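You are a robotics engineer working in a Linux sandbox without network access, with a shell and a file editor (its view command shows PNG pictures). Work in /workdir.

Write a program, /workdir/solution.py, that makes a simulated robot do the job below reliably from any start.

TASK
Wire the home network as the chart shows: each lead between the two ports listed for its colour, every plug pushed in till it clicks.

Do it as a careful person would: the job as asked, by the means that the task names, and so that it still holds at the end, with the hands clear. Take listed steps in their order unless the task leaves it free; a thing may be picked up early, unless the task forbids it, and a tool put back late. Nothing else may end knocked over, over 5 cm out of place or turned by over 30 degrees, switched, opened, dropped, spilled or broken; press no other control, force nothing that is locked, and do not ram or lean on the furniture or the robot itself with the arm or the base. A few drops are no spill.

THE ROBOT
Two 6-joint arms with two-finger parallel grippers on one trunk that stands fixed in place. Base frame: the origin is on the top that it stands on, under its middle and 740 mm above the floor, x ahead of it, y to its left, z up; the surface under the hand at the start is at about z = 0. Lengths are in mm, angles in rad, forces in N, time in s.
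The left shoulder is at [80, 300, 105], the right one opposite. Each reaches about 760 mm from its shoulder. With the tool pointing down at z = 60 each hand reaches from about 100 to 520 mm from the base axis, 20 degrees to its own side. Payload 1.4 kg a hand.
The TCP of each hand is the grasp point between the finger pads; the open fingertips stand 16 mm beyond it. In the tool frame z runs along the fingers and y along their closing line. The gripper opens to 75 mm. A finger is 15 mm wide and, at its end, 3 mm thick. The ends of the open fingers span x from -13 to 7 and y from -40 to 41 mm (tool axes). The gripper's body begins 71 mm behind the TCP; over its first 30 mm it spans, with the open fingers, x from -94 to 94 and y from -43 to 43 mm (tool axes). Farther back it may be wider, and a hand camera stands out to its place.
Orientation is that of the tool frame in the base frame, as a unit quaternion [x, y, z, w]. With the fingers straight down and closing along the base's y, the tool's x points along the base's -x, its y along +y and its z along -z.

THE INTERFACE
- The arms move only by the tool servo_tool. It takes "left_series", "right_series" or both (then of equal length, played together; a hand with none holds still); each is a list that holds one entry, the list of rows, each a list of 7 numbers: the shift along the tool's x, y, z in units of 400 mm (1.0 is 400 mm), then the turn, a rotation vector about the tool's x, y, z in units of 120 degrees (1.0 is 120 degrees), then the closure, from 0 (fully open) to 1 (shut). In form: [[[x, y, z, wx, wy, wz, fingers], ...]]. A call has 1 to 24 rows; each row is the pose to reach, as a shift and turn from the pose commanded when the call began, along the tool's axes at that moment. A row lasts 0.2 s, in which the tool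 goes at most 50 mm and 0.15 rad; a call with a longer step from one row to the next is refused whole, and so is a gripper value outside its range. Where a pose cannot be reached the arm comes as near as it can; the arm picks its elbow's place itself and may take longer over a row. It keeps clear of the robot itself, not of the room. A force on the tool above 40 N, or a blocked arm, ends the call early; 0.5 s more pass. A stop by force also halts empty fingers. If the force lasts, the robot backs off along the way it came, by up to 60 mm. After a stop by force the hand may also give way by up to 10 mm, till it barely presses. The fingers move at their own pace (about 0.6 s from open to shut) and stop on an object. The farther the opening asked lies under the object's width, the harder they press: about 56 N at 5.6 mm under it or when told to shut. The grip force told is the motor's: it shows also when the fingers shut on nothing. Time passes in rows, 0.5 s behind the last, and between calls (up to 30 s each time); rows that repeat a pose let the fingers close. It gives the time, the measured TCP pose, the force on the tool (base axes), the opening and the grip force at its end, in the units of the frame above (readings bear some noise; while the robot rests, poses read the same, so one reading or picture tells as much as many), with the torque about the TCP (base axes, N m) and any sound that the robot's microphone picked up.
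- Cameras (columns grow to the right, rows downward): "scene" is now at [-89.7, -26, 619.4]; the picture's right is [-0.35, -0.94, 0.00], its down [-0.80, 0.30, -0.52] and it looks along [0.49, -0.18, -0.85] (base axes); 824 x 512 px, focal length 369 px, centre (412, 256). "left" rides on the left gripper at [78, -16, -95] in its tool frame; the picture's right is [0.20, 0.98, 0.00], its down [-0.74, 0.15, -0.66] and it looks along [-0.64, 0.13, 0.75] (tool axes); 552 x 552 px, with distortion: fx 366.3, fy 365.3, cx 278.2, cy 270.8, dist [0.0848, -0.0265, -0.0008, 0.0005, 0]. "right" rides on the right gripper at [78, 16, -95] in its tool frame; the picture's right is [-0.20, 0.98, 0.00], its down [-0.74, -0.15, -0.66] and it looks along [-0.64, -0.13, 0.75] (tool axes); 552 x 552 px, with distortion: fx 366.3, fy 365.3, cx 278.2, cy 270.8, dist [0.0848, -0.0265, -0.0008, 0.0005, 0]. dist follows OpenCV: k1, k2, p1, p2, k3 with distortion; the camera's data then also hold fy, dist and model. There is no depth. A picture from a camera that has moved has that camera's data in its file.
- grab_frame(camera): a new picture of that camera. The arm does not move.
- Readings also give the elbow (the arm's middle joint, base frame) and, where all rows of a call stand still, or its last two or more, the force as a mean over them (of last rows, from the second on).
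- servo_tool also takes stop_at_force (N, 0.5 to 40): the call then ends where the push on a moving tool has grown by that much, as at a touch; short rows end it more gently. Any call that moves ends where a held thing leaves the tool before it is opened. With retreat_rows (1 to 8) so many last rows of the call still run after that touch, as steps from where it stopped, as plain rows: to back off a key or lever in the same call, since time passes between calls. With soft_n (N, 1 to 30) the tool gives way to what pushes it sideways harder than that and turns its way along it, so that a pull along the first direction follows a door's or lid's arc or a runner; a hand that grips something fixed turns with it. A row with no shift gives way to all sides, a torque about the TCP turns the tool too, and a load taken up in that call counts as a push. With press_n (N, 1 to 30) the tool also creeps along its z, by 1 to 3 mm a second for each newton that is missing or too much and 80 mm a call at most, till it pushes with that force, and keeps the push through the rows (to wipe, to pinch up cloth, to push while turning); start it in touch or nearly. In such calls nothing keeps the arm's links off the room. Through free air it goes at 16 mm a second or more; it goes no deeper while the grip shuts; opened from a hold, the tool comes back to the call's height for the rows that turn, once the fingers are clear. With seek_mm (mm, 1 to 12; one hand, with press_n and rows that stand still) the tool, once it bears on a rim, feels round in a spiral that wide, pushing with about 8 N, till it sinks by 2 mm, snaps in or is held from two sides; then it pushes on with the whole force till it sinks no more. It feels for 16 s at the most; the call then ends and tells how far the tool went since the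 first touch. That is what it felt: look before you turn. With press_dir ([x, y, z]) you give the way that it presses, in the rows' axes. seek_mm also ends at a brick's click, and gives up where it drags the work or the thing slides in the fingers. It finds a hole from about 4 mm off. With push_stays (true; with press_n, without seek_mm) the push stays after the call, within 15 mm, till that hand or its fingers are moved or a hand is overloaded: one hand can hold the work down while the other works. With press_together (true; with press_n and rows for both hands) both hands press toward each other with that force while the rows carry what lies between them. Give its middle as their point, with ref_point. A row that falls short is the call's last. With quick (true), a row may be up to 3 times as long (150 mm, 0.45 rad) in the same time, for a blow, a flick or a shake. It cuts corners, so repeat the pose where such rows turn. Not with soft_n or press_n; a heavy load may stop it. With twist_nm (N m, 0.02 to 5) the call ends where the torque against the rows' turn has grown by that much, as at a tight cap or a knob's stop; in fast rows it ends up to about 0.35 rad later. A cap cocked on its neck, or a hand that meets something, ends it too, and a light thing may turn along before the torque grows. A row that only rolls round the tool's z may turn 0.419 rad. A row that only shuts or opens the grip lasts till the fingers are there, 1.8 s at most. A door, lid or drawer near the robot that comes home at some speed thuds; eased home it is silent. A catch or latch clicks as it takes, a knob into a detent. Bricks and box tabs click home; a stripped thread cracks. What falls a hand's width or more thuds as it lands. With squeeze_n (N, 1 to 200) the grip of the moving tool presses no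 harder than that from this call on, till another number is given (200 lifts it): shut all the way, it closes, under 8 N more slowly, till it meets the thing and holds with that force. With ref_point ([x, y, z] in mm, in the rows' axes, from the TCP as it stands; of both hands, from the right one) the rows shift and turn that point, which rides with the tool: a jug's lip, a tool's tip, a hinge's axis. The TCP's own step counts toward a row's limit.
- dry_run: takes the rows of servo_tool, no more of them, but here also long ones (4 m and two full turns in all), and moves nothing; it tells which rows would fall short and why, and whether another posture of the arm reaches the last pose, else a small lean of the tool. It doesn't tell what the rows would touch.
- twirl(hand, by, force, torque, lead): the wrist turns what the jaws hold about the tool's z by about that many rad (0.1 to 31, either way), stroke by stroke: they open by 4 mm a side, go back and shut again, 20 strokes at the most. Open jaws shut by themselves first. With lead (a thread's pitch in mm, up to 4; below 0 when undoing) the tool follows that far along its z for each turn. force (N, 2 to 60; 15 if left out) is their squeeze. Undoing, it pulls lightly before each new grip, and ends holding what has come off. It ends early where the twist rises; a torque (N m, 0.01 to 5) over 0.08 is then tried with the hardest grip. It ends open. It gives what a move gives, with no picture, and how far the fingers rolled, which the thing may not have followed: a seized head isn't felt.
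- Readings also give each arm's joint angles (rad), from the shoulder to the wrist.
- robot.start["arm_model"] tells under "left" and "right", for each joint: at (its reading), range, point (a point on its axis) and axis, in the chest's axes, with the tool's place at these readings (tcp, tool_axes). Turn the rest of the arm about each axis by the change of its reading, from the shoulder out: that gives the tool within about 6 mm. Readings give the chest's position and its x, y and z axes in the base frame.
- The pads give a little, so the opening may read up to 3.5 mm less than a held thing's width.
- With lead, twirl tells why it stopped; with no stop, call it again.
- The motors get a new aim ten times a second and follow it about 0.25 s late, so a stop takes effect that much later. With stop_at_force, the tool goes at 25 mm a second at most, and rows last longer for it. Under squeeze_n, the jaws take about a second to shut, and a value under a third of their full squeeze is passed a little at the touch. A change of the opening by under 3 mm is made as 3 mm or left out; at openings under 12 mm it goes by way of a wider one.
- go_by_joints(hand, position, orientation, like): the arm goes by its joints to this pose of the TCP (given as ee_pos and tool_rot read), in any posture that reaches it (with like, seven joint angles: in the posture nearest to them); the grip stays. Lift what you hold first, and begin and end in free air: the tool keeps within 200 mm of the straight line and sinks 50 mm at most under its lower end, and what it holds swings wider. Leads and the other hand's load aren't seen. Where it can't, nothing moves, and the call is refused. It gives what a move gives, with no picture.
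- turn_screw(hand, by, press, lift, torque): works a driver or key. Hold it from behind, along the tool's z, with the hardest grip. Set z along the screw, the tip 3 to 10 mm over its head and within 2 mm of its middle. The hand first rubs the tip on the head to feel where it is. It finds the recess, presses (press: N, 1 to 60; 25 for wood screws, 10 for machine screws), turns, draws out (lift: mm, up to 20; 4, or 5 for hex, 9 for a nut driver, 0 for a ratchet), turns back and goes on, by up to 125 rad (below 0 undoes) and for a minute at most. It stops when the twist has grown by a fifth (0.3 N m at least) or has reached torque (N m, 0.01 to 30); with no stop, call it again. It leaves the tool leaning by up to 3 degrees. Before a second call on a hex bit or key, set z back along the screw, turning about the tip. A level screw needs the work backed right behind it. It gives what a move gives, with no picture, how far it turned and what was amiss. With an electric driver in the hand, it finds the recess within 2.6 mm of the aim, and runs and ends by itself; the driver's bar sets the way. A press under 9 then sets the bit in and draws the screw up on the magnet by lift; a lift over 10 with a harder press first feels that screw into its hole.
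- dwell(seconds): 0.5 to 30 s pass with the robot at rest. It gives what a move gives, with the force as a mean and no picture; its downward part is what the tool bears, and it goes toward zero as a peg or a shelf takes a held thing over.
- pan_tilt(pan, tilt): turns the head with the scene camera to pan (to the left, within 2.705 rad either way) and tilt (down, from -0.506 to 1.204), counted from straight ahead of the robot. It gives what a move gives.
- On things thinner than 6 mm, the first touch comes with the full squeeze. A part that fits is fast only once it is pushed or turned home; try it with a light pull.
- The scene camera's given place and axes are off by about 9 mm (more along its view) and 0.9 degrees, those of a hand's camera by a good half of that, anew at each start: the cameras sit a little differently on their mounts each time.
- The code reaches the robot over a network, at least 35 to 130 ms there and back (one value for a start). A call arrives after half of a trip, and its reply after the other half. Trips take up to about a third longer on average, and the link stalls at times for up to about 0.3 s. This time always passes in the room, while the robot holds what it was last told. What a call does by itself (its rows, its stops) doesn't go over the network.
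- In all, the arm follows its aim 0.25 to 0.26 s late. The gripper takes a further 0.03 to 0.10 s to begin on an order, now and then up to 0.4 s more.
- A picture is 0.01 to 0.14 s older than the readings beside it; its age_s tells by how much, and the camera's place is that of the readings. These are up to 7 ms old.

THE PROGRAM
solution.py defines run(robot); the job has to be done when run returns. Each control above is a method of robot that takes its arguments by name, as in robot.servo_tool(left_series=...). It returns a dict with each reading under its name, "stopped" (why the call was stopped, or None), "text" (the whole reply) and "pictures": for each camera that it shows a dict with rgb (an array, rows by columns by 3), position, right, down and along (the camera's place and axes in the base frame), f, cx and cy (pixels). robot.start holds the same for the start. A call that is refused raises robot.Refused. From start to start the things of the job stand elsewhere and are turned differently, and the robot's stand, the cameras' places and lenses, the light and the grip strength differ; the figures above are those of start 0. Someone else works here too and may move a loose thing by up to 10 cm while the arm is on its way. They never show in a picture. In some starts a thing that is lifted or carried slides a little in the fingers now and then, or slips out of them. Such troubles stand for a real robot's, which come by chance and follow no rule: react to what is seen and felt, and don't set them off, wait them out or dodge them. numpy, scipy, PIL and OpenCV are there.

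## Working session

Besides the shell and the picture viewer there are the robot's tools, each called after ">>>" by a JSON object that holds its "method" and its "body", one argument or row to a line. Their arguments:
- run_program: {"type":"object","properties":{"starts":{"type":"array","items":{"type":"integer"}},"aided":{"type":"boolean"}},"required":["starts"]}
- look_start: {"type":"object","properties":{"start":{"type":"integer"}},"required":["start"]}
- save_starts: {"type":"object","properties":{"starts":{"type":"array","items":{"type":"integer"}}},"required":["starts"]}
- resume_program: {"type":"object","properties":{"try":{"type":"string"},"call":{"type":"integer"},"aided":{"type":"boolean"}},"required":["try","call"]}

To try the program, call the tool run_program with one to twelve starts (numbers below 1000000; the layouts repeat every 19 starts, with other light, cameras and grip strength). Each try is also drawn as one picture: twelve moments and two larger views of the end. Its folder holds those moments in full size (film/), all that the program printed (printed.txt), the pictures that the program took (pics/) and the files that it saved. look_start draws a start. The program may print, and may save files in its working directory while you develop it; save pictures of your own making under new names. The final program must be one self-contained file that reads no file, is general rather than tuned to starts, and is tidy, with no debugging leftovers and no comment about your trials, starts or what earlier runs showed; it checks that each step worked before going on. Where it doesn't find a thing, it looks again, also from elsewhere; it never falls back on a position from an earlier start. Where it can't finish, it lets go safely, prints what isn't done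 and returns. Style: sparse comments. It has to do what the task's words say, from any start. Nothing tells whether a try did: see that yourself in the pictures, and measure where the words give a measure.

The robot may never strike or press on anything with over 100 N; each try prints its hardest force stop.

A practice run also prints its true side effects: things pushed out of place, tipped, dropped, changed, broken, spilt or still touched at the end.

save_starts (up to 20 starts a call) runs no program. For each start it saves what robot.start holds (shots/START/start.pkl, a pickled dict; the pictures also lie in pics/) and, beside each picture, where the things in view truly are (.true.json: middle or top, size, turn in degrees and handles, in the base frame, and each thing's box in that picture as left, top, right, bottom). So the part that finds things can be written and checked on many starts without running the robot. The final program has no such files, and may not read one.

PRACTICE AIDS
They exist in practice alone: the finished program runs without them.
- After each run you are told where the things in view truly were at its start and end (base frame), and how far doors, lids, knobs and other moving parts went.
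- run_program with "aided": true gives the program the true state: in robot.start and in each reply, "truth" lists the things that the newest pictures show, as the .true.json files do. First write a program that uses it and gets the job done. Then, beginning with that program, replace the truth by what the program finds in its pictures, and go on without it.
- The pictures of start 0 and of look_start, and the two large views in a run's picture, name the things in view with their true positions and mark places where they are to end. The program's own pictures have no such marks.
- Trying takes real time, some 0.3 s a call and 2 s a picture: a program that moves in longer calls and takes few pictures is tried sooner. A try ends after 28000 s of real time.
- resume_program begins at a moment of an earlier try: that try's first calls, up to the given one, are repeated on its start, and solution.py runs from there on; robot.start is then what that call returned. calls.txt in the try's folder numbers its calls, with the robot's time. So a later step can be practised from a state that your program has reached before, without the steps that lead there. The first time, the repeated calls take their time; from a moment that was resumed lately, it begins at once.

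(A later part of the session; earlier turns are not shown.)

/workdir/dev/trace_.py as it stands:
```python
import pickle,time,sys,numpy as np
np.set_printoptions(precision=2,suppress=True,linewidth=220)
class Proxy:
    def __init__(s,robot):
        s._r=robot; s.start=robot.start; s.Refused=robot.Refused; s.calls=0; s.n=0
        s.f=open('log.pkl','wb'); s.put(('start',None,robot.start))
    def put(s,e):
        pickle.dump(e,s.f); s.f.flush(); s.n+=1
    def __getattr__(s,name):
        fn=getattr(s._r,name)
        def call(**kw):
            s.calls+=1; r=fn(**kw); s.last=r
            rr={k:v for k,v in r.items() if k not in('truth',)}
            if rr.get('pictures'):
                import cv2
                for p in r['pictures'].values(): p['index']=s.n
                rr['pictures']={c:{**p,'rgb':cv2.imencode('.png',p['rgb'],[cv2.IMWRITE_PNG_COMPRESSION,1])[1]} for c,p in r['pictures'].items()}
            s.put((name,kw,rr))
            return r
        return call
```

```bash
cd /workdir; cat $(ls -d runs/* | tail -1)/printed.txt | sed "s/{'stopped': None}//"
```

```text
3   near 0.5 -0.9 [-6.5   0.3  -3.47 -0.19  0.69  0.53] lead -6.44 F [-6.7, 4.9, -2.1] [ -6.  17.  -9.   2. -12.  -9.] 
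6 touch [-0.57  3.08 -1.8  -0.04  0.29  0.45] lead -0.54 F [-6.7, 4.5, -0.2] [ -8.  23. -25. -34.  10.  -6.] 
10   near -1.8 -1.9 [-4.82 -0.33 -3.81 -0.03  0.57  0.29] lead -4.78 F [-6.1, 4.9, -1.6] [ -5.  20. -14.   6.  -9.  -8.] 
13 touch [ 0.22  0.07 -2.01  0.06  0.09  0.13] lead 0.24 F [-8.2, 4.8, -1.9] [-12.  23. -26. -32.  10.  -7.] 
17   near 1.3 1.7 [-4.82  3.01 -1.05 -0.05  0.33  0.23] lead -4.79 F [-6.7, 5.2, -1.0] [ -6.  25. -26.  17. -12.  -6.] 
20 touch [-0.64  1.7   0.46 -0.18  0.37  0.06] lead -0.60 F [-8.1, 3.8, -0.7] [-15.  19. -21. -35.  14.  -7.] 
24   near 0.4 0.9 [-3.94  2.98 -1.68  0.21  0.38  0.69] lead -3.90 F [-5.1, 4.9, -1.5] [ -7.  16. -10.   3.  12.  -8.] 
27 touch [-0.58  5.55 -0.73  0.48  0.36  1.27] lead -0.50 F [-9.6, 5.5, -2.0] [-15.  16. -17. -49.  27. -10.] 
31   near 0.2 1.7 [-4.33  2.45 -0.43  0.02  0.72  0.31] lead -4.28 F [-6.2, 5.0, -1.3] [ -4.  19. -12.   4.  -7.  -6.] 
34 touch [ 0.77  0.53  2.05 -0.11  0.09 -0.1 ] lead 0.79 F [-8.2, 2.8, -2.0] [-14.  22. -21. -31.  15.  -6.] 
38   near 1.3 -2.0 [-5.17  3.03 -3.45 -0.07  0.51  0.37] lead -5.13 F [-6.8, 5.9, -1.6] [ -8.  21. -15.   4. -12.  -7.] 
41 touch [-0.52  4.79 -1.96  0.31  0.25  0.35] lead -0.47 F [-9.5, 4.9, -1.3] [-13.  24. -25. -38.   8. -10.] 
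45   near 1.4 -1.9 [-4.89  3.43 -3.85 -0.21  0.47  0.36] lead -4.83 F [-6.4, 4.4, -1.8] [ -6.  23. -20.  10. -10.  -3.] 
48 touch [-0.6   3.77 -2.78  0.01  0.22  0.24] lead -0.58 F [-8.0, 5.1, -1.4] [-14.  25. -30. -31.   9.  -7.] 
52   near 0.9 -1.3 [-4.97  2.77 -4.3   0.25  0.58  0.32] lead -4.91 F [-6.3, 5.2, -1.3] [ -7.  20. -18.   8. -12. -13.] 
55 touch [-0.59  3.8  -3.09  0.17  0.4   0.5 ] lead -0.55 F [-8.6, 4.5, -1.4] [-14.  19. -23. -39.   8.  -7.] 
59   near 1.5 0.2 [-4.81  3.19 -3.23 -0.14  0.47  0.26] lead -4.76 F [-6.7, 4.7, -1.9] [ -7.  21. -24.  15. -10.  -5.] 
62 touch [-0.58  2.82 -0.9  -0.08  0.41  0.11] lead -0.54 F [-7.1, 4.0, -0.4] [-14.  21. -25. -34.  13.  -7.] 
66   near -0.8 -0.3 [-4.01  0.1  -3.01  0.12  0.57  0.38] lead -3.96 F [-6.7, 4.9, -1.5] [ -8.  13.  -5.   1. -12. -10.] 
69 touch [-0.56  3.36 -2.48  0.42  0.72  0.66] lead -0.47 F [-7.8, 4.3, -0.8] [-12.  16. -16. -48.   9.  -9.] 
73   near -1.9 -1.5 [-4.6  -0.09 -3.51 -0.11  0.57  0.39] lead -4.55 F [-6.8, 5.2, -1.5] [ -6.  17. -12.   4.  -9.  -5.] 
76 touch [ 2.36 -0.21  0.49  0.05 -0.07  0.1 ] lead 2.37 F [-6.9, 3.7, -1.9] [-11.  19. -11. -39.  10.  -5.] 
80   near 0.7 0.6 [-4.33  2.74 -1.17  0.02  0.42  0.33] lead -4.30 F [-6.1, 4.2, -2.0] [ -6.  22. -18.   9. -12.  -7.] 
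83 touch [-0.59  2.5  -0.34 -0.13  0.48  0.51] lead -0.54 F [-10.1, 5.0, -1.8] [-15.  16. -13. -45.  10.  -6.] 
87   near 0.5 -0.5 [-3.94  2.41 -2.74  0.03  0.52  0.25] lead -3.90 F [-6.9, 5.9, -1.5] [ -5.  18. -12.   7. -10.  -6.] 
90 touch [ 2.03  0.08  0.51 -0.08 -0.09 -0.38] lead 2.04 F [-9.4, 4.9, -0.8] [-13.  20. -17. -29.  15.  -6.] 
94   near 2.0 1.9 [-5.22  3.45 -1.25  0.04  0.52  0.15] lead -5.18 F [-6.6, 4.9, -2.2] [ -7.  22. -24.  15.  -9.  -8.] 
97 touch [-0.59  4.17  1.75 -0.1   0.27  0.23] lead -0.56 F [-9.6, 4.9, -1.6] [-14.  25. -27. -34.  12.  -4.] 
101   near 0.7 0.6 [-4.82  2.01 -1.44 -0.12  0.5   0.28] lead -4.78 F [-8.3, 5.4, -1.4] [ -7.  21. -16.   8. -10.  -7.] 
104 touch [-0.58  3.97  0.49  0.16  0.24  0.24] lead -0.55 F [-9.1, 5.3, -1.2] [-13.  26. -29. -34.  10.  -7.] 
108   near 0.8 -0.4 [-4.75  2.01 -2.95 -0.09  0.54  0.38] lead -4.70 F [-6.1, 4.6, -0.8] [ -7.  18. -12.   5. -12.  -7.] 
111 touch [-0.55  4.43 -1.28  0.19  0.46  0.51] lead -0.50 F [-9.7, 4.8, -2.4] [-13.  21. -22. -42.   8.  -7.] 
115   near -1.5 0.9 [-3.88  1.74 -0.4   0.16  0.38  0.56] lead -3.83 F [-6.9, 5.0, -1.7] [ -5.  20. -12.   2.  16.  -7.] 
118 touch [-0.55  3.77  0.79  0.28  0.1   1.09] lead -0.51 F [-9.9, 5.0, -0.9] [-14.  25. -27. -41.  29.  -6.] 
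122   near 0.1 -0.8 [-5.11  1.98 -2.65 -0.06  0.67  0.36] lead -5.06 F [-5.4, 4.6, -1.7] [ -7.  19. -13.   3.  -8.  -7.] 
125 touch [-0.58  3.71 -0.82  0.21  0.4   0.31] lead -0.53 F [-9.2, 6.0, -2.1] [-12.  25. -26. -38.  12.  -9.] 
129   near -0.1 1.6 [-5.28  1.97 -1.13 -0.2   0.65  0.37] lead -5.21 F [-5.2, 3.2, 0.0] [ -6.  21. -18.   7.  -9.  -5.] 
132 touch [ 0.16  0.77  2.03 -0.07  0.   -0.16] lead 0.16 F [-7.8, 3.3, -1.7] [-14.  26. -28. -28.  14.  -6.] 
136   near 1.7 -0.6 [-4.05  3.2  -3.33  0.01  0.67  0.47] lead -4.00 F [-5.9, 4.6, -1.5] [ -6.  14.  -6.   1. -10.  -8.] 
139 touch [-0.58  5.6  -2.15  0.2   0.42  0.48] lead -0.53 F [-9.5, 4.5, -1.4] [-13.  22. -27. -37.  10.  -8.] 
143   near 0.3 -0.7 [-5.46  2.28 -2.43 -0.09  0.66  0.12] lead -5.40 F [-6.8, 4.1, -1.5] [ -5.  24. -21.   8.  -6.  -6.] 
146 touch [ 2.2  -0.04  0.51 -0.12 -0.17 -0.27] lead 2.23 F [-8.7, 6.1, -1.4] [-13.  21. -18. -28.  14.  -5.] 
150   near 0.4 -0.6 [-3.88  2.04 -1.39 -0.15  0.32  0.34] lead -3.84 F [-5.8, 4.4, -1.1] [ -6.  21. -13.   7. -12.  -5.] 
153 touch [-0.59  3.31 -0.79  0.04  0.38  0.34] lead -0.56 F [-9.6, 4.4, -1.3] [-13.  23. -24. -39.  10.  -6.] 
157   near -0.4 1.6 [-3.7   2.67  0.54  0.35  0.48  0.26] lead -3.63 F [-7.2, 3.9, -0.2] [ -3.  21. -14.   4. -11. -10.] 
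160 touch [-0.56  2.32  1.49  0.15  0.23  0.28] lead -0.52 F [-9.9, 6.2, -1.5] [-14.  24. -26. -36.   9.  -8.] 
164   near -1.1 0.5 [-4.32  1.5  -1.22 -0.04  0.49  0.29] lead -4.28 F [-5.8, 3.6, -1.7] [ -5.  22. -18.   8. -10.  -3.] 
167 touch [ 2.33  0.03  0.52  0.05 -0.08 -0.09] lead 2.34 F [-6.0, 2.8, -1.2] [-12.  20. -20. -29.  12.  -6.] 
171   near -1.7 1.3 [-3.9   1.4  -0.76 -0.    0.47  0.08] lead -3.87 F [-6.7, 5.1, -1.5] [ -2.  26. -26.  17.  -6.  -5.] 
174 touch [ 2.01 -0.36  0.81 -0.05  0.26  0.14] lead 2.03 F [-5.1, 1.0, -0.4] [-11.  15. -11. -37.  14.  -3.] 
178   near 1.1 -1.0 [-4.86  3.32 -2.15 -0.05  0.23  0.42] lead -4.84 F [-7.0, 5.0, -1.8] [ -8.  25. -22.  11. -15.  -6.] 
181 touch [-0.59  3.26 -1.23 -0.05  0.28  0.23] lead -0.56 F [-8.8, 3.9, -0.9] [-14.  24. -25. -36.  11.  -6.] 
185   near 1.5 -1.8 [-2.98  4.38 -3.28  0.    0.55  0.28] lead -2.94 F [-5.9, 4.6, -2.4] [ -2.  18. -10.   5.  -8.  -3.] 
188 touch [-0.58  3.32 -1.57  0.03  0.25  0.13] lead -0.56 F [-9.7, 5.8, -1.6] [-15.  24. -24. -35.  11.  -7.] 
192   near -0.7 -1.4 [-3.71  1.3  -3.07 -0.16  0.48  0.23] lead -3.66 F [-7.1, 5.4, -1.1] [ -4.  19. -13.   8.  -9.  -4.] 
195 touch [-0.56  2.83 -2.39 -0.01  0.56  0.46] lead -0.52 F [-9.5, 5.9, -2.5] [-12.  20. -20. -42.  11.  -5.] 
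199   near -0.2 1.2 [-5.02  2.24 -0.54  0.05  0.34  0.05] lead -4.99 F [-6.4, 4.7, -1.8] [ -5.  29. -30.  18.  -9.  -7.] 
202 touch [ 1.89  0.16  0.83 -0.06 -0.15 -0.22] lead 1.90 F [-8.9, 4.5, -1.1] [-13.  21. -24. -24.  14.  -5.] 
206   near -1.1 -1.8 [-3.55  0.98 -3.03 -0.24  0.53  0.39] lead -3.49 F [-6.0, 3.4, -1.3] [-4. 18. -9.  4. -8. -1.] 
209 touch [-0.56  3.21 -2.4   0.17  0.7   0.58] lead -0.50 F [-8.9, 5.2, -1.5] [-12.  18. -15. -49.  10.  -6.] 
213   near -0.4 -1.2 [-4.73  1.84 -3.01 -0.24  0.64  0.4 ] lead -4.66 F [-7.0, 5.5, -1.7] [ -5.  20. -13.   4.  -8.  -2.] 
216 touch [-0.56  4.   -2.12  0.1   0.68  0.51] lead -0.51 F [-9.5, 6.1, -1.4] [-10.  21. -20. -45.  13.  -4.] 
220   near -1.6 0.3 [-3.69 -0.64 -1.61 -0.09  0.52  0.56] lead -3.64 F [-5.9, 3.7, -1.0] [ -7.  13.  -3.  -1. -13.  -5.] 
223 touch [ 1.82  0.15  0.8   0.13 -0.02  0.17] lead 1.83 F [-7.2, 4.4, -0.6] [-12.  18. -15. -35.   9.  -7.] 
226 1 [ 2.97  0.04  0.81 -0.01  0.02  0.02] lead 2.98 F [-10.3, 3.7, -1.5] [-21.  19. -22. -61.  24.  -9.] 
229 2 [5.39 0.01 0.7  0.   0.06 0.09] lead 5.39 F [-11.4, 4.2, -2.2] [ -27.   12.  -17. -103.   43.   -8.] 
232 3 [ 5.68  0.01  0.68 -0.11  0.02  0.11] lead 5.69 F [-13.7, 3.4, -1.7] [ -36.   16.  -32. -133.   62.   -7.] 
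235 4 [ 5.79  0.    0.68 -0.23  0.07  0.25] lead 5.82 F [-17.3, 5.0, -1.5] [ -44.   17.  -41. -169.   80.   -7.] 
238 5 [ 6.6  -0.01  0.65 -0.37  0.19  0.48] lead 6.65 F [-15.1, 2.6, 0.1] [ -53.   14.  -44. -210.   97.   -6.] 
241 6 [ 6.69 -0.01  0.65 -0.52  0.27  0.61] lead 6.77 F [-19.8, 3.2, -1.8] [ -62.   14.  -50. -248.  114.   -3.] 
244 7 [ 7.5  -0.02  0.63 -0.63  0.3   0.66] lead 7.58 F [-23.7, 4.9, -1.7] [ -69.   15.  -59. -283.  133.   -4.] 
247 8 [ 7.59 -0.03  0.63 -0.85  0.42  0.82] lead 7.70 F [-26.7, 5.2, -1.8] [ -78.   14.  -66. -322.  151.    0.] 
250 9 [ 7.75 -0.04  0.57 -0.96  0.8   0.9 ] lead 7.90 F [-27.2, 3.3, -0.7] [ -86.   11.  -66. -367.  174.   -1.] 
253 10 [ 7.82 -0.04  0.57 -1.02  0.89  0.95] lead 7.99 F [-29.2, 5.1, -1.8] [ -88.   15.  -73. -367.  173.   -2.] 
256 11 [ 7.91 -0.06  0.52 -1.14  1.26  0.93] lead 8.11 F [-29.9, 6.0, -1.5] [ -89.   15.  -73. -373.  177.    0.] 
259 12 [ 7.96 -0.06  0.49 -1.28  1.6   1.08] lead 8.21 F [-30.1, 6.4, -1.0] [ -91.   15.  -71. -380.  178.    1.] 
262 13 [ 8.   -0.06  0.44 -1.28  1.67  1.11] lead 8.25 F [-31.2, 5.7, -1.6] [ -93.   19.  -76. -381.  178.   -1.] 
265 14 [ 8.05 -0.05  0.26 -1.26  2.08  1.17] lead 8.32 F [-31.8, 6.4, -1.5] [ -94.   17.  -72. -391.  180.   -3.] 
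268 15 [ 8.11 -0.05  0.13 -1.24  2.31  1.19] lead 8.40 F [-33.1, 5.8, -1.9] [ -95.   18.  -73. -395.  181.   -5.] 
271 16 [ 8.16 -0.06  0.06 -1.24  2.43  1.15] lead 8.46 F [-32.7, 6.3, -1.1] [ -97.   22.  -80. -395.  182.   -6.] 
274 17 [ 8.22 -0.06 -0.19 -1.24  2.9   1.14] lead 8.55 F [-33.3, 6.3, -1.3] [ -96.   20.  -74. -406.  186.   -8.] 
277 18 [ 8.27 -0.06 -0.32 -1.24  3.11  1.14] lead 8.62 F [-33.6, 7.0, -1.4] [ -98.   22.  -77. -409.  188.  -10.] 
280 19 [ 8.34 -0.06 -0.61 -1.22  3.61  1.23] lead 8.72 F [-34.4, 6.4, -1.7] [ -98.   17.  -67. -423.  190.  -11.] 
283  [ 8.42 -0.09 -0.47 -0.73  1.59 -0.36] lead 8.60 F [3.9, -4.4, 4.2] [ -1.  -8.  18. -27.  29.  12.] 
286  [10.91  1.92  0.33 -0.03  0.95  0.06] lead 10.98 F [0.8, -0.5, 0.7] [ -1.  -8.  17. -24.  14.   5.] 
```

```bash
cd /workdir; ls; ls src dev runs; wc -l src/* dev/exp.py; cat src/a_geom.py
```

```text
dev
pics
runs
shots
solution.py
src
start0
v
dev:
__pycache__
an1.py
an2.py
an3.pkl
an3.py
an4.py
an5.py
an6.py
an7.py
an8.py
an9.py
ba.pkl
ba.py
ba2.py
base.py
build.sh
cam.py
exp.py
fing.py
mont.py
ov.py
pl.py
rect.py
rows.pkl
sheet.py
sheet2.py
sol.py
st_a.pkl
state.pkl
trace_.py
view.py

runs:
002_start1
003_start0
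004_start0
005_start0
006_start0
007_start0
008_start0
009_start0
010_start0
011_start0
012_start0

src:
a_geom.py
b_edges.py
c_fingers.py
d_plugs.py
e_kin.py
f_arm.py
  143 src/a_geom.py
  181 src/b_edges.py
   58 src/c_fingers.py
  206 src/d_plugs.py
   39 src/e_kin.py
  138 src/f_arm.py
   97 dev/exp.py
  862 total
"""Wires the home network: nine leads, each between the two ports that the chart lists.

Lengths are in mm. Poses are 4x4 matrices. The row frame stands on the table under the middle
of the switch's face: x into the devices, y to the left, z up. A plug's frame is at the tip of
its nose: x the way it points, z toward its latch.
"""
import cv2
import numpy as np
from scipy.ndimage import gaussian_filter1d
from scipy.spatial.transform import Rotation

CHART = {
    "red": ("modem LAN", "firewall WAN"),
    "yellow": ("firewall LAN", "switch 1"),
    "green": ("switch 3", "panel B"),
    "orange": ("switch 4", "panel A"),
    "blue": ("switch 5", "panel D"),
    "pink": ("switch 6", "panel E"),
    "purple": ("switch 7", "panel C"),
    "teal": ("switch 8", "server LAN"),
    "black": ("server USB", "backup USB"),
}

# The equipment: each port's y, and each device's left and right y, height and colour.
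PORTS = {
    "modem LAN": 289.8, "firewall WAN": 215.4, "firewall LAN": 179.1,
    **{f"switch {i + 1}": 109.2 - 31.2 * i for i in range(8)},
    **{f"panel {c}": -173.0 - 31.2 * i for i, c in enumerate("ABCDE")},
    "server LAN": -360.8, "server USB": -397.1, "backup USB": -467.8,
}
DEVICES = {
    "modem": (323.0, 256.0, 55.0, (215, 215, 215)),
    "firewall": (246.0, 148.0, 55.0, (190, 35, 35)),
    "switch": (137.0, -137.0, 55.0, (30, 70, 160)),
    "panel": (-148.0, -323.0, 55.0, (30, 30, 32)),
    "server": (-333.0, -425.0, 85.0, (115, 120, 128)),
    "backup": (-435.0, -501.0, 55.0, (200, 200, 205)),
}
PORT_Z = 27.5
PORT_FRAME = (18.7, 16.8)
PORT_HOLE = {False: (13.0, 9.0), True: (13.1, 5.5)}

DEVICE_DEPTH = 96.0

DEG = np.pi / 180


def unit(v):
    v = np.asarray(v, float)
    return v / np.maximum(np.linalg.norm(v, axis=-1, keepdims=True), 1e-12)


def pose(rot=None, pos=(0, 0, 0)):
    T = np.eye(4)
    if rot is not None:
        T[:3, :3] = rot
    T[:3, 3] = pos
    return T


def shift(x=0.0, y=0.0, z=0.0):
    return pose(None, (x, y, z))


def twist(v):
    """The pose of a six-vector: shift, then rotation vector."""
    return pose(cv2.Rodrigues(np.asarray(v[3:6], float))[0], v[:3])


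def untwist(T):
    return np.r_[T[:3, 3], Rotation.from_matrix(T[:3, :3]).as_rotvec()]


def turn(yaw=0.0, pitch=0.0, roll=0.0):
    return pose(Rotation.from_euler("ZYX", [yaw, pitch, roll]).as_matrix())


def angles(T):
    return Rotation.from_matrix(T[:3, :3]).as_euler("ZYX")


def inv(T):
    return pose(T[:3, :3].T, -T[:3, :3].T @ T[:3, 3])


def carry(T, points):
    return np.asarray(points, float) @ T[:3, :3].T + T[:3, 3]


def wrap(a):
    return (a + np.pi) % (2 * np.pi) - np.pi


def sample(image, uv):
    flat = np.asarray(uv, np.float32).reshape(-1, uv.shape[-2], 2)
    out = cv2.remap(image, flat, None, cv2.INTER_LINEAR, borderMode=cv2.BORDER_REPLICATE)
    return out.reshape(uv.shape[:-1] + image.shape[2:])


class View:
    """A picture, turned upright, with its lens and the camera's pose in the frame in use."""

    def __init__(self, picture):
        self.rgb = np.asarray(picture["rgb"])
        self.size = np.array(self.rgb.shape[1::-1])
        self.focal = np.array([picture["f"], picture.get("fy", picture["f"])], float)
        self.centre = np.array([picture["cx"], picture["cy"]], float)
        self.dist = np.array(picture.get("dist", np.zeros(5)), float)
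        axes = np.array([picture["right"], picture["down"], picture["along"]], float).T
        self.on_hand = "dist" in picture
        if self.on_hand:
            self.rgb = self.rgb[::-1, ::-1]
            self.centre = self.size - 1 - self.centre
            self.dist = self.dist * [1, 1, -1, -1, 1]
            axes = axes * [-1, -1, 1]
        self.rgb = np.ascontiguousarray(self.rgb, np.float32)
        self.told = pose(Rotation.from_matrix(axes).as_matrix(), picture["position"])
        self.T = self.told
        self.hand = np.zeros(self.rgb.shape[:2], np.uint8)

    def pixels(self, X):
        depth = np.maximum(X[..., 2], 1.0)
        x, y = X[..., 0] / depth, X[..., 1] / depth
        k1, k2, p1, p2, k3 = self.dist
        r2 = np.minimum(x * x + y * y, 1.6)
        gain = 1 + r2 * (k1 + r2 * (k2 + r2 * k3))
        u = x * gain + 2 * p1 * x * y + p2 * (r2 + 2 * x * x)
        v = y * gain + 2 * p2 * x * y + p1 * (r2 + 2 * y * y)
        return np.stack([u, v], -1) * self.focal + self.centre

    def project(self, points):
        return self.pixels(carry(inv(self.T), points))

    def on_plane(self, uv, z):
        K = np.array([[self.focal[0], 0, self.centre[0]], [0, self.focal[1], self.centre[1]], [0, 0, 1]])
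        xy = cv2.undistortPoints(np.asarray(uv, float).reshape(-1, 1, 2), K, self.dist)[:, 0]
        rays = np.c_[xy, np.ones(len(xy))] @ self.T[:3, :3].T
        return self.T[:3, 3] + rays * ((z - self.T[2, 3]) / np.minimum(rays[:, 2], -1e-3))[:, None]

    def shows(self, uv, margin=3):
        inside = ((uv > margin) & (uv < self.size - 1 - margin)).all(-1)
        at = np.clip(np.round(uv), 0, self.size - 1).astype(int)
        return inside & (self.hand[at[..., 1], at[..., 0]] == 0)
```

```bash
cd /workdir; cat src/b_edges.py src/c_fingers.py
```

```text
# ---------------------------------------------------------------- fitting outlines to a picture

class Outline:
    """Points on a thing's edges, each with the edge's direction, the way outward and a kind."""

    def __init__(self):
        self.parts = []

    def line(self, a, b, out, kind, count):
        a, b = np.asarray(a, float), np.asarray(b, float)
        steps = np.linspace(0.12, 0.88, count)[:, None]
        each = np.ones((count, 1))
        self.parts.append(np.hstack([a + steps * (b - a), each * unit(b - a), each * out, each * kind]))

    def array(self):
        return np.vstack(self.parts)


def across(view, T, edges):
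    """Where the edge points fall in the picture, and the outward normals there."""
    uv = view.pixels(carry(T, edges[:, :3]))
    along = view.pixels(carry(T, edges[:, :3] + 0.1 * edges[:, 3:6])) - uv
    out = view.pixels(carry(T, edges[:, :3] + 0.1 * edges[:, 6:9])) - uv
    normal = unit(along[:, ::-1] * [1, -1])
    return uv, normal * np.where((normal * out).sum(1) < 0, -1, 1)[:, None]


def fit_outline(view, T, outline, respond, prior, sigma, reaches, pivot=None, noise=0.45):
    """Refines T (thing to camera) by its edges.

    The prior pose has the spread sigma (or that covariance) about pivot, a frame of the thing.
    Gives the pose, its information about pivot, the edge points in view and which of them fit.
    """
    pivot = np.eye(4) if pivot is None else pivot
    back = inv(pivot)
    weight = np.linalg.inv(sigma if np.ndim(sigma) == 2 else np.diag(np.square(sigma)))
    x = untwist(inv(prior @ pivot) @ T @ pivot)
    info, edges, good = weight, np.zeros((0, 10)), np.zeros(0, bool)
    for reach in reaches:
        edges = outline(T)
        uv, normal = across(view, T, edges)
        seen = view.shows(uv) & view.shows(uv + 2 * normal) & view.shows(uv - 2 * normal)
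        edges, uv, normal = edges[seen], uv[seen], normal[seen]
        good = np.zeros(len(edges), bool)
        if len(edges) < 6:
            break
        steps = np.arange(-reach - 3, reach + 3.01, 0.5)
        strength = respond(view, uv[:, None] + normal[:, None] * steps[:, None], edges[:, 9].astype(int))
        strength, steps = strength[:, 5:-5], steps[5:-5]
        peak = (strength[:, 1:-1] >= strength[:, :-2]) & (strength[:, 1:-1] > strength[:, 2:])
        merit = peak * strength[:, 1:-1] * np.exp(-0.5 * (steps[1:-1] / reach) ** 2)
        k, rows = merit.argmax(1) + 1, np.arange(len(edges))
        a, b, c = strength[rows, k - 1], strength[rows, k], strength[rows, k + 1]
        found = (merit.max(1) > 0) & (b > 1)
        offset = steps[k] + 0.25 * np.clip((a - c) / np.minimum(a - 2 * b + c, -1e-9), -1, 1)
        target = (uv * normal).sum(1) + offset

        def misfit(v):
            return (view.pixels(carry(prior @ pivot @ twist(v) @ back, edges[:, :3])) * normal).sum(1) - target

        r = misfit(x)
        J = np.array([(misfit(x + 1e-4 * e) - r) / 1e-4 for e in np.eye(6)]).T
        dx = np.zeros(6)
        for scale in np.geomspace(reach, max(0.5, reach / 4), 6):
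            w = found * np.minimum(b / 3, 1) / (1 + ((r + J @ dx) / scale) ** 2) ** 2 / noise ** 2
            info = J.T @ (J * w[:, None]) + weight
            dx = -np.linalg.solve(info, J.T @ (w * r) + weight @ x)
        x = x + dx
        good = found & (np.abs(r + J @ dx) < 0.9)
        T = prior @ pivot @ twist(x) @ back
    return T, info, edges, good


def slope(values):
    """Change per pixel along profiles that are sampled every half pixel."""
    return 2 * gaussian_filter1d(values, 1.2, axis=1, order=1, mode="nearest")


# ---------------------------------------------------------------- the row of devices

HOLE, FRAME, CASE = range(3)


def row_outline():
    o = Outline()
    for name, y in PORTS.items():
        shapes = [(HOLE, PORT_HOLE["USB" in name])]
        if name.split()[0] not in ("modem", "backup"):
            shapes.append((FRAME, PORT_FRAME))
        for kind, (w, h) in shapes:
            for s in (-1, 1):
                z = PORT_Z + s * h / 2
                o.line((0, y - w / 2, z), (0, y + w / 2, z), (0, 0, s), kind, 5)
                side = y + s * w / 2
                o.line((0, side, PORT_Z - h / 2), (0, side, PORT_Z + h / 2), (0, s, 0), kind, 4)
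    return o.array()


ROW_EDGES = row_outline()


def row_response(view, uv, kind):
    light = np.log(sample(view.rgb, uv).mean(-1) + 25)
    return slope(light) * np.where(kind == HOLE, 1, -1)[:, None] / 0.035


def face_features(rgb):
    light = cv2.GaussianBlur(np.log(rgb.mean(-1) + 25), (0, 0), 0.9)
    dz, dy = np.gradient(light)
    share = rgb / (rgb.sum(-1, keepdims=True) + 30)
    red = np.clip((share[..., 0] - 0.4) / 0.12, 0, 1)
    blue = np.clip((share[..., 2] - 0.45) / 0.08, 0, 1)
    return np.dstack([np.tanh(dy * 8), np.tanh(dz * 8), 0.3 * (2 * red - 1), 0.3 * (2 * blue - 1)]).astype(np.float32)


def face_template():
    """The row's face at 1 mm a pixel, from y = 340 and z = 60 on."""
    image = np.full((240, 3440, 3), (70, 85, 100), np.float32)

    def paint(y, z, w, h, colour):
        corner = np.round(4 * np.array([340.5 - y - w / 2, 60.5 - z - h / 2])).astype(int)
        image[max(corner[1], 0):corner[1] + round(4 * h), corner[0]:corner[0] + round(4 * w)] = colour

    for left, right, height, colour in DEVICES.values():
        paint((left + right) / 2, 35, left - right, 70, colour)
    for name, y in PORTS.items():
        paint(y, PORT_Z, *PORT_FRAME, (170, 175, 180))
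        paint(y, PORT_Z, *PORT_HOLE["USB" in name], (30, 32, 35))
    return face_features(cv2.resize(image, None, fx=0.25, fy=0.25, interpolation=cv2.INTER_AREA))


FACE = face_template()


def search_row(view, guesses, reach):
    """Camera poses in the row frame, the best first, from guesses shifted in y and z."""
    z, y = np.meshgrid(np.arange(60 + reach[1], -reach[1], -1.0), np.arange(340 + reach[0], -520 - reach[0], -1.0),
                       indexing="ij")
    grid = np.dstack([0 * y, y, z])
    found = []
    for T in guesses:
        X = carry(inv(T), grid)
        uv = view.pixels(X)
        valid = view.shows(uv) & (X[..., 2] > 40)
        score = cv2.matchTemplate(face_features(sample(view.rgb, uv)) * valid[..., None], FACE, cv2.TM_CCORR)
        for _ in range(2):
            _, top, _, (du, dv) = cv2.minMaxLoc(score)
            found.append((top, shift(0, du - reach[0], dv - reach[1]) @ T))
            score[:, max(du - 15, 0):du + 16] = -np.inf
    return [T for _, T in sorted(found, key=lambda pair: -pair[0])]


def fit_row(view, start, prior, sigma, pivot, reaches, skip=()):
    """The camera pose in the row frame, by the ports' edges. Pivot is a frame of the camera."""
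    free = np.ones(len(ROW_EDGES), bool)
    for name in skip:
        free &= np.abs(ROW_EDGES[:, 1] - PORTS[name]) > 12
    edges = ROW_EDGES[free & (carry(inv(start), ROW_EDGES[:, :3])[:, 2] > 40)]
    T, info, edges, good = fit_outline(view, inv(start), lambda T: edges, row_response, inv(prior), sigma, reaches,
                                       prior @ pivot)
    return inv(T), info, edges, good


def row_agreement(view, T):
    """How well the picture matches the row's face, seen from the camera pose T."""
    z, y = np.meshgrid(np.arange(60, 0, -1.0), np.arange(340, -520, -1.0), indexing="ij")
    X = carry(inv(T), np.dstack([0 * y, y, z]))
    uv = view.pixels(X)
    valid = (view.shows(uv) & (X[..., 2] > 40))[..., None]
    seen, known = face_features(sample(view.rgb, uv)) * valid, FACE * valid
    return (seen * known).sum() / (np.linalg.norm(seen) * np.linalg.norm(known) + 1e-6)


def find_row(view, guesses, reach, tries):
    """The camera pose in the row frame and its agreement, where the guesses are rough."""
    fits = [fit_row(view, T, T, [15, 15, 15, 0.03, 0.02, 0.04], inv(T), [5, 4, 3, 2, 2, 1.5] if view.on_hand
                    else [2, 2, 2, 1.5, 1.5])[0] for T in search_row(view, guesses, reach)[:tries]]
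    scores = [row_agreement(view, T) for T in fits]
    return fits[int(np.argmax(scores))], max(scores)


# ---------------------------------------------------------------- the fingers in the hand's picture

def finger_points(side, width, points):
    """Tool-frame points from (x, distance outward of the pad, z)."""
    return np.array([(x, side * (width / 2 + t), z) for x, t, z in points], float)


def finger_outline(width):
    o = Outline()
    for s in (-1, 1):
        near, far, knee, root, corner, ridge, top = finger_points(s, width, [
            (5, 0, 16), (-5, 0, 16), (-16, 0, 4.6), (-45.7, 0, -38), (5, 2.8, 16), (7.1, 6.4, -13.1), (7.6, 19.3, -45)])
        o.line(near, far, (0, 0, 1), 0, 6)
        o.line(far, knee, (-1, 0, 0), 0, 8)
        o.line(knee, root, (-1, 0, 0), 0, 10)
        o.line(near, corner, (1, 0, 1), 0, 4)
        o.line(corner, ridge, (0, s, 0), 0, 10)
        o.line(ridge, top, (0, s, 0), 0, 10)
    return o.array()


def finger_response(view, uv, kind):
    return slope(np.log(sample(view.rgb, uv).max(-1) + 25)) / 0.05


def fit_mount(view, width, told):
    """The camera's pose in the tool frame, by the open fingers, and the share of edges that fit."""
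    edges = finger_outline(width)
    dv, du = np.gradient(cv2.GaussianBlur(np.log(view.rgb.max(-1) + 25), (0, 0), 1.5))
    gradient = np.dstack([du, dv])
    moves = np.mgrid[-44:45, -44:45].reshape(2, -1).T
    best = (-np.inf, None)
    for depth in range(-15, 16, 3):
        T = shift(0, 0, depth) @ inv(told)
        uv, normal = across(view, T, edges)
        score = np.tanh(10 * (sample(gradient, uv + moves[:, None]) * normal).sum(-1)).sum(1)
        if score.max() > best[0]:
            best = (score.max(), shift(*moves[score.argmax()] * T[2, 3] / view.focal) @ T)
    T, _, edges, good = fit_outline(view, best[1], lambda T: edges, finger_response, inv(told),
                                    [6, 6, 6, 0.01, 0.01, 0.01], [6, 4, 3, 2, 1.5], told)
    return inv(T), good.mean()


def mask_fingers(view, mount, width, both=True):
    """Marks what the hand hides. Of a thing between the fingers, only the camera's side is hidden."""
    view.hand[:] = 0
    view.hand[:100] = 1
    lower = [(5, 0.2, 16), (-5, 0.2, 16), (5, 2.8, 16), (-5, 2.8, 16), (-16, 0.2, 4.6)]
    middle = [(7.1, 0.9, -13.1), (7.1, 6.4, -13.1), (-28.3, 0, -13.1), (-28.3, 4, -13.1)]
    upper = [(8, 1.5, -45), (7.6, 19.3, -45), (-50, 0, -45), (-50, 15, -45)]
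    root = [(10, 0, -71), (10, 28, -71), (-60, 0, -71), (-60, 28, -71)]
    for s in (-1, 1) if both else (np.sign(mount[1, 3]),):
        for part in (lower + middle, middle + upper, upper + root):
            uv = view.pixels(carry(inv(mount), finger_points(s, width, part)))
            cv2.fillConvexPoly(view.hand, cv2.convexHull(np.round(uv).astype(np.int32)), 1)
    view.hand = cv2.dilate(view.hand, np.ones((3, 3), np.uint8))
```

```bash
cd /workdir; cat src/d_plugs.py src/e_kin.py
```

```text
# ---------------------------------------------------------------- plugs in a picture

TABLE_COLOUR = np.array([130, 163, 188], np.float32)
# Each lead's hue, how far it may be off (degrees), and its least saturation.
HUES = {
    "red": (0, 13, 0.45), "orange": (28, 12, 0.42), "yellow": (54, 14, 0.38), "green": (135, 25, 0.35),
    "teal": (182, 14, 0.48), "blue": (219, 16, 0.56), "purple": (272, 24, 0.33), "pink": (326, 21, 0.17),
}


class Shape:
    """A plug's nose and body, each as length, width and height, and its length with the boot."""

    def __init__(self, nose, body, length):
        self.nose, self.body, self.length = np.array(nose), np.array(body), length
        self.back = -nose[0] - body[0]
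        self.nose_box = np.array([[-nose[0], -nose[1] / 2, -nose[2] / 2], [0, nose[1] / 2, nose[2] / 2]])
        self.body_box = np.array([[self.back, -body[1] / 2, -body[2] / 2], [-nose[0], body[1] / 2, body[2] / 2]])
        self.boot_box = np.array([[-length - 20, -4.2, -4.2], [self.back - 0.5, 4.2, 4.2]])
        self.rest = body[2] / 2


NETWORK = Shape((13.0, 11.7, 8.0), (23.6, 14.0, 12.0), 49.0)
USB = Shape((9.0, 12.3, 4.4), (21.0, 16.0, 7.5), 42.0)
NOSE, BODY = range(2)


def shape_of(colour):
    return USB if colour == "black" else NETWORK


def ramp(value, low, high):
    return np.clip((value - low) / (high - low), 0, 1)


def balance(view):
    """Finds the gains that give the table its known colour."""
    v, u = np.mgrid[10:view.size[1]:8, 10:view.size[0]:8].reshape(2, -1)
    spot = view.on_plane(np.c_[u, v], 0)
    rgb = view.rgb[v, u]
    ratio = rgb[:, 2] / (rgb[:, 0] + 1)
    table = ((spot[:, 0] < -5) & (spot[:, 0] > -400) & (spot[:, 1] > -500) & (spot[:, 1] < 420) & (view.hand[v, u] == 0)
             & (ratio > 1.12) & (ratio < 2.1) & (rgb[:, 1] > 55))
    view.gain = TABLE_COLOUR / np.median(rgb[table], 0) if table.sum() > 30 else np.ones(3, np.float32)


def tones(view, uv):
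    """Hue, saturation and brightness, with the table's colour as the standard."""
    rgb = (sample(view.rgb, uv) * view.gain).astype(np.float32)
    return np.moveaxis(cv2.cvtColor(rgb.reshape(1, -1, 3), cv2.COLOR_RGB2HSV).reshape(rgb.shape), -1, 0)


def like_lead(colour, tone):
    hue, saturation, value = tone
    if colour == "black":
        return ramp(value, 105, 80) * ramp(saturation * value, 36, 24)
    middle, spread, least = HUES[colour]
    off = np.abs((hue - middle + 180) % 360 - 180)
    return ramp(off, spread + 3, spread - 3) * ramp(saturation, least - 0.06, least + 0.06) * ramp(value, 30, 50)


def like_nose(colour, tone):
    _, saturation, value = tone
    if colour == "black":
        return ramp(saturation * value, 48, 32)
    return ramp(saturation, 0.27, 0.17) * ramp(value, 100, 140)


def behind(points, eye, box):
    with np.errstate(divide="ignore", invalid="ignore"):
        a, b = (box[:, None] - points) / (eye - points)
    return np.maximum(np.minimum(a, b).max(1), 0) < np.maximum(a, b).min(1)


def box_outline(box, eye, radius, kind):
    """The silhouette of a box with rounded edges, seen from eye."""
    o = Outline()
    low, high = box[0] + radius, box[1] - radius
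    for a in range(3):
        b, c = (a + 1) % 3, (a + 2) % 3
        for sb in (-1, 1):
            for sc in (-1, 1):
                start = low.copy()
                start[b], start[c] = (high if sb > 0 else low)[b], (high if sc > 0 else low)[c]
                if ((eye - start)[b] * sb > 0) == ((eye - start)[c] * sc > 0):
                    continue
                out = unit(np.cross(np.eye(3)[a], eye - start))
                out *= np.sign(out[b] * sb + out[c] * sc)
                span = np.eye(3)[a] * (high - low)
                o.line(start + radius * out, start + radius * out + span, out, kind, 10 if a == 0 else 8 if a == 1 else 5)
    return o.array()


def plug_outline(shape, T):
    eye = inv(T)[:3, 3]
    nose = box_outline(shape.nose_box, eye, 0.0, NOSE)
    body = box_outline(shape.body_box, eye, 1.0, BODY)
    nose = nose[~behind(nose[:, :3], eye, shape.body_box + [[-0.5], [0.5]])]
    latch = (body[:, 0] > -shape.nose[0] - 1.5) & (np.abs(body[:, 1]) < 3) & (body[:, 2] > 0) & (shape is NETWORK)
    return np.vstack([nose, body[~behind(body[:, :3], eye, shape.boot_box) & ~latch]])


def plug_response(colour):
    def respond(view, uv, kind):
        rgb = sample(view.rgb, uv) * view.gain
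        change = slope(rgb)
        tone = tones(view, uv)
        lead, nose = like_lead(colour, tone), like_nose(colour, tone)
        inner, outer = (lambda m: np.roll(m, 4, 1)), (lambda m: np.roll(m, -4, 1))
        body = np.linalg.norm(change, axis=-1) * (smooth(inner(lead) * (1 - outer(lead))) > 0.25)
        if colour == "black":
            tip = np.linalg.norm(change, axis=-1) * (smooth(inner(nose)) > 0.25)
        else:
            tip = -change.sum(-1) / 1.7 * (smooth(inner(nose)) > 0.25)
        return np.where((kind == BODY)[:, None], body, tip) / 6

    return respond


def smooth(values):
    return gaussian_filter1d(values, 1.5, axis=1, mode="nearest")


def fit_plug(view, colour, start, prior, sigma, reaches, pivot=None):
    """Refines a plug's pose in the view's frame. Gives the pose, its information and the share that fits."""
    shape = shape_of(colour)
    pivot = shift(shape.back / 2 - 5) if pivot is None else pivot
    back = inv(view.T)
    T, info, edges, good = fit_outline(view, back @ start, lambda T: plug_outline(shape, T), plug_response(colour),
                                       back @ prior, sigma, reaches, pivot)
    return view.T @ T, info, edges, good


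def plug_probes(shape):
    """Spots in and around a lying plug: its body, nose, boot, the space beside it and that ahead."""
    def grid(xs, ys, z):
        return np.array([(x, y, z) for x in xs for y in ys], float)

    nose, wide = shape.nose[0], shape.body[1] / 2
    return [grid(np.linspace(shape.back + 2, -nose - 2, 5), (2.5 - wide, 0, wide - 2.5), 1),
            grid(np.linspace(-0.55 * nose, -1.5, 3), (-3, 0, 3), 1.5),
            grid(np.linspace(-shape.length - 3, shape.back - 4, 5), (0,), 0),
            np.vstack([grid(np.linspace(shape.back + 2, -2, 6), (-wide - 4.5, wide + 4.5), 0),
                       grid((shape.back - 7, shape.back - 11), (-8, 8), 0)]),
            grid((5, 8), (-3, 0, 3), 0)]


def plug_scores(view, colour, spots):
    """How much a plug seems to lie at each of these (x, y, z, yaw) of its nose."""
    means = []
    c, s = np.cos(spots[:, 3:]), np.sin(spots[:, 3:])
    for k, p in enumerate(plug_probes(shape_of(colour))):
        points = spots[:, None, :3] + np.dstack([c * p[:, 0] - s * p[:, 1], s * p[:, 0] + c * p[:, 1], 0 * c + p[:, 2]])
        uv = view.project(points)
        tone, seen = tones(view, uv), view.shows(uv)
        lead = like_lead(colour, tone)
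        if k in (0, 2):
            means.append(np.where(seen, lead, 0.3).mean(1))
        elif k == 1:
            means.append(np.where(seen, like_nose(colour, tone), 0.2).mean(1))
        else:
            means.append(1 - (seen * np.maximum(lead, 0.6 * like_nose(colour, tone))).mean(1))
    body, nose, boot, beside, ahead = means
    return body * (0.1 + 0.9 * nose) * (0.55 + 0.45 * boot) * beside * (0.7 + 0.3 * ahead)


def find_plugs(view, colour, area, least=0.3):
    """The plugs of a colour that lie in an area (x from, x to, y from, y to), each with its score."""
    shape = shape_of(colour)
    x, y = np.meshgrid(np.arange(area[0], min(area[1], -4), 1.5), np.arange(area[2], area[3], 1.5), indexing="ij")
    if min(x.shape) < 3:
        return []
    uv = view.project(np.dstack([x, y, 0 * x + shape.rest]))
    lead = (like_lead(colour, tones(view, uv)) * view.shows(uv)).astype(np.float32)
    thick = cv2.GaussianBlur(lead, (0, 0), 3.5)
    found = []
    for _ in range(12):
        _, top, _, (j, i) = cv2.minMaxLoc(thick)
        if top < 0.42:
            break
        cv2.circle(thick, (j, i), 7, 0, -1)
        best = np.array([x[i, j], y[i, j], 0.0])
        for steps in [(np.arange(-6, 7, 3), np.arange(-6, 7, 3), np.arange(-180, 180, 12) * DEG),
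                      (np.arange(-2, 3), np.arange(-2, 3), np.arange(-9, 10, 3) * DEG)]:
            trials = best + np.array(np.meshgrid(*steps)).reshape(3, -1).T
            reach = shape.nose[0] + shape.body[0] / 2
            spots = np.c_[trials[:, 0] + reach * np.cos(trials[:, 2]), trials[:, 1] + reach * np.sin(trials[:, 2]),
                          np.full(len(trials), shape.rest), trials[:, 2]]
            scores = plug_scores(view, colour, spots)
            near = scores >= 0.98 * scores.max()
            k = scores.argmax()
            near &= np.abs(trials[:, 2] - trials[k, 2]) < 0.4
            best, spot = trials[near].mean(0), spots[near].mean(0)
        if scores[k] > least:
            found.append((scores[k], shift(*spot[:3]) @ turn(spot[3])))
    kept = []
    for score, T in sorted(found, key=lambda pair: -pair[0]):
        if all(np.linalg.norm(middle_of(T) - middle_of(other)) > 11 for _, other in kept):
            kept.append((score, T))
    return kept


def middle_of(plug):
    return carry(plug, (-22, 0, 0))


# ---------------------------------------------------------------- kinematics

JOINTS = [0, 1, 3, 4, 5, 6]


class Chain:
    def __init__(self, model, chest):
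        self.at = np.array(model["at"])[JOINTS]
        self.points = np.array(model["point"])[JOINTS] + chest
        self.axes = unit(np.array(model["axis"])[JOINTS])
        self.limits = np.array(model["range"])[JOINTS]
        self.tool = pose(Rotation.from_matrix(np.array(model["tool_axes"]).T).as_matrix(), model["tcp"] + chest)

    def forward(self, q):
        """The tool's pose and the Jacobian at the TCP."""
        T, axes, points = np.eye(4), [], []
        for axis, point, angle in zip(self.axes, self.points, q - self.at):
            axes.append(T[:3, :3] @ axis)
            points.append(carry(T, point))
            rot = cv2.Rodrigues(axis * angle)[0]
            T = T @ pose(rot, point - rot @ point)
        T = T @ self.tool
        axes = np.array(axes)
        return T, np.vstack([np.cross(axes, T[:3, 3] - np.array(points)).T, axes.T])

    def inverse(self, T, q, zeros):
        """The joint angles for a pose, and how far they fall short of it."""
        scale = np.array([1, 1, 1, 150, 150, 150.0])
        for _ in range(50):
            now, J = self.forward(q + zeros)
            miss = scale * np.r_[T[:3, 3] - now[:3, 3], Rotation.from_matrix(T[:3, :3] @ now[:3, :3].T).as_rotvec()]
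            if np.linalg.norm(miss) < 0.01:
                break
            J = J * scale[:, None]
            step = np.linalg.solve(J.T @ J + 20 * np.eye(6), J.T @ miss)
            q = np.clip(q + step * min(1, 0.4 / np.abs(step).max()), *self.limits.T)
        return q, np.linalg.norm(miss)
```

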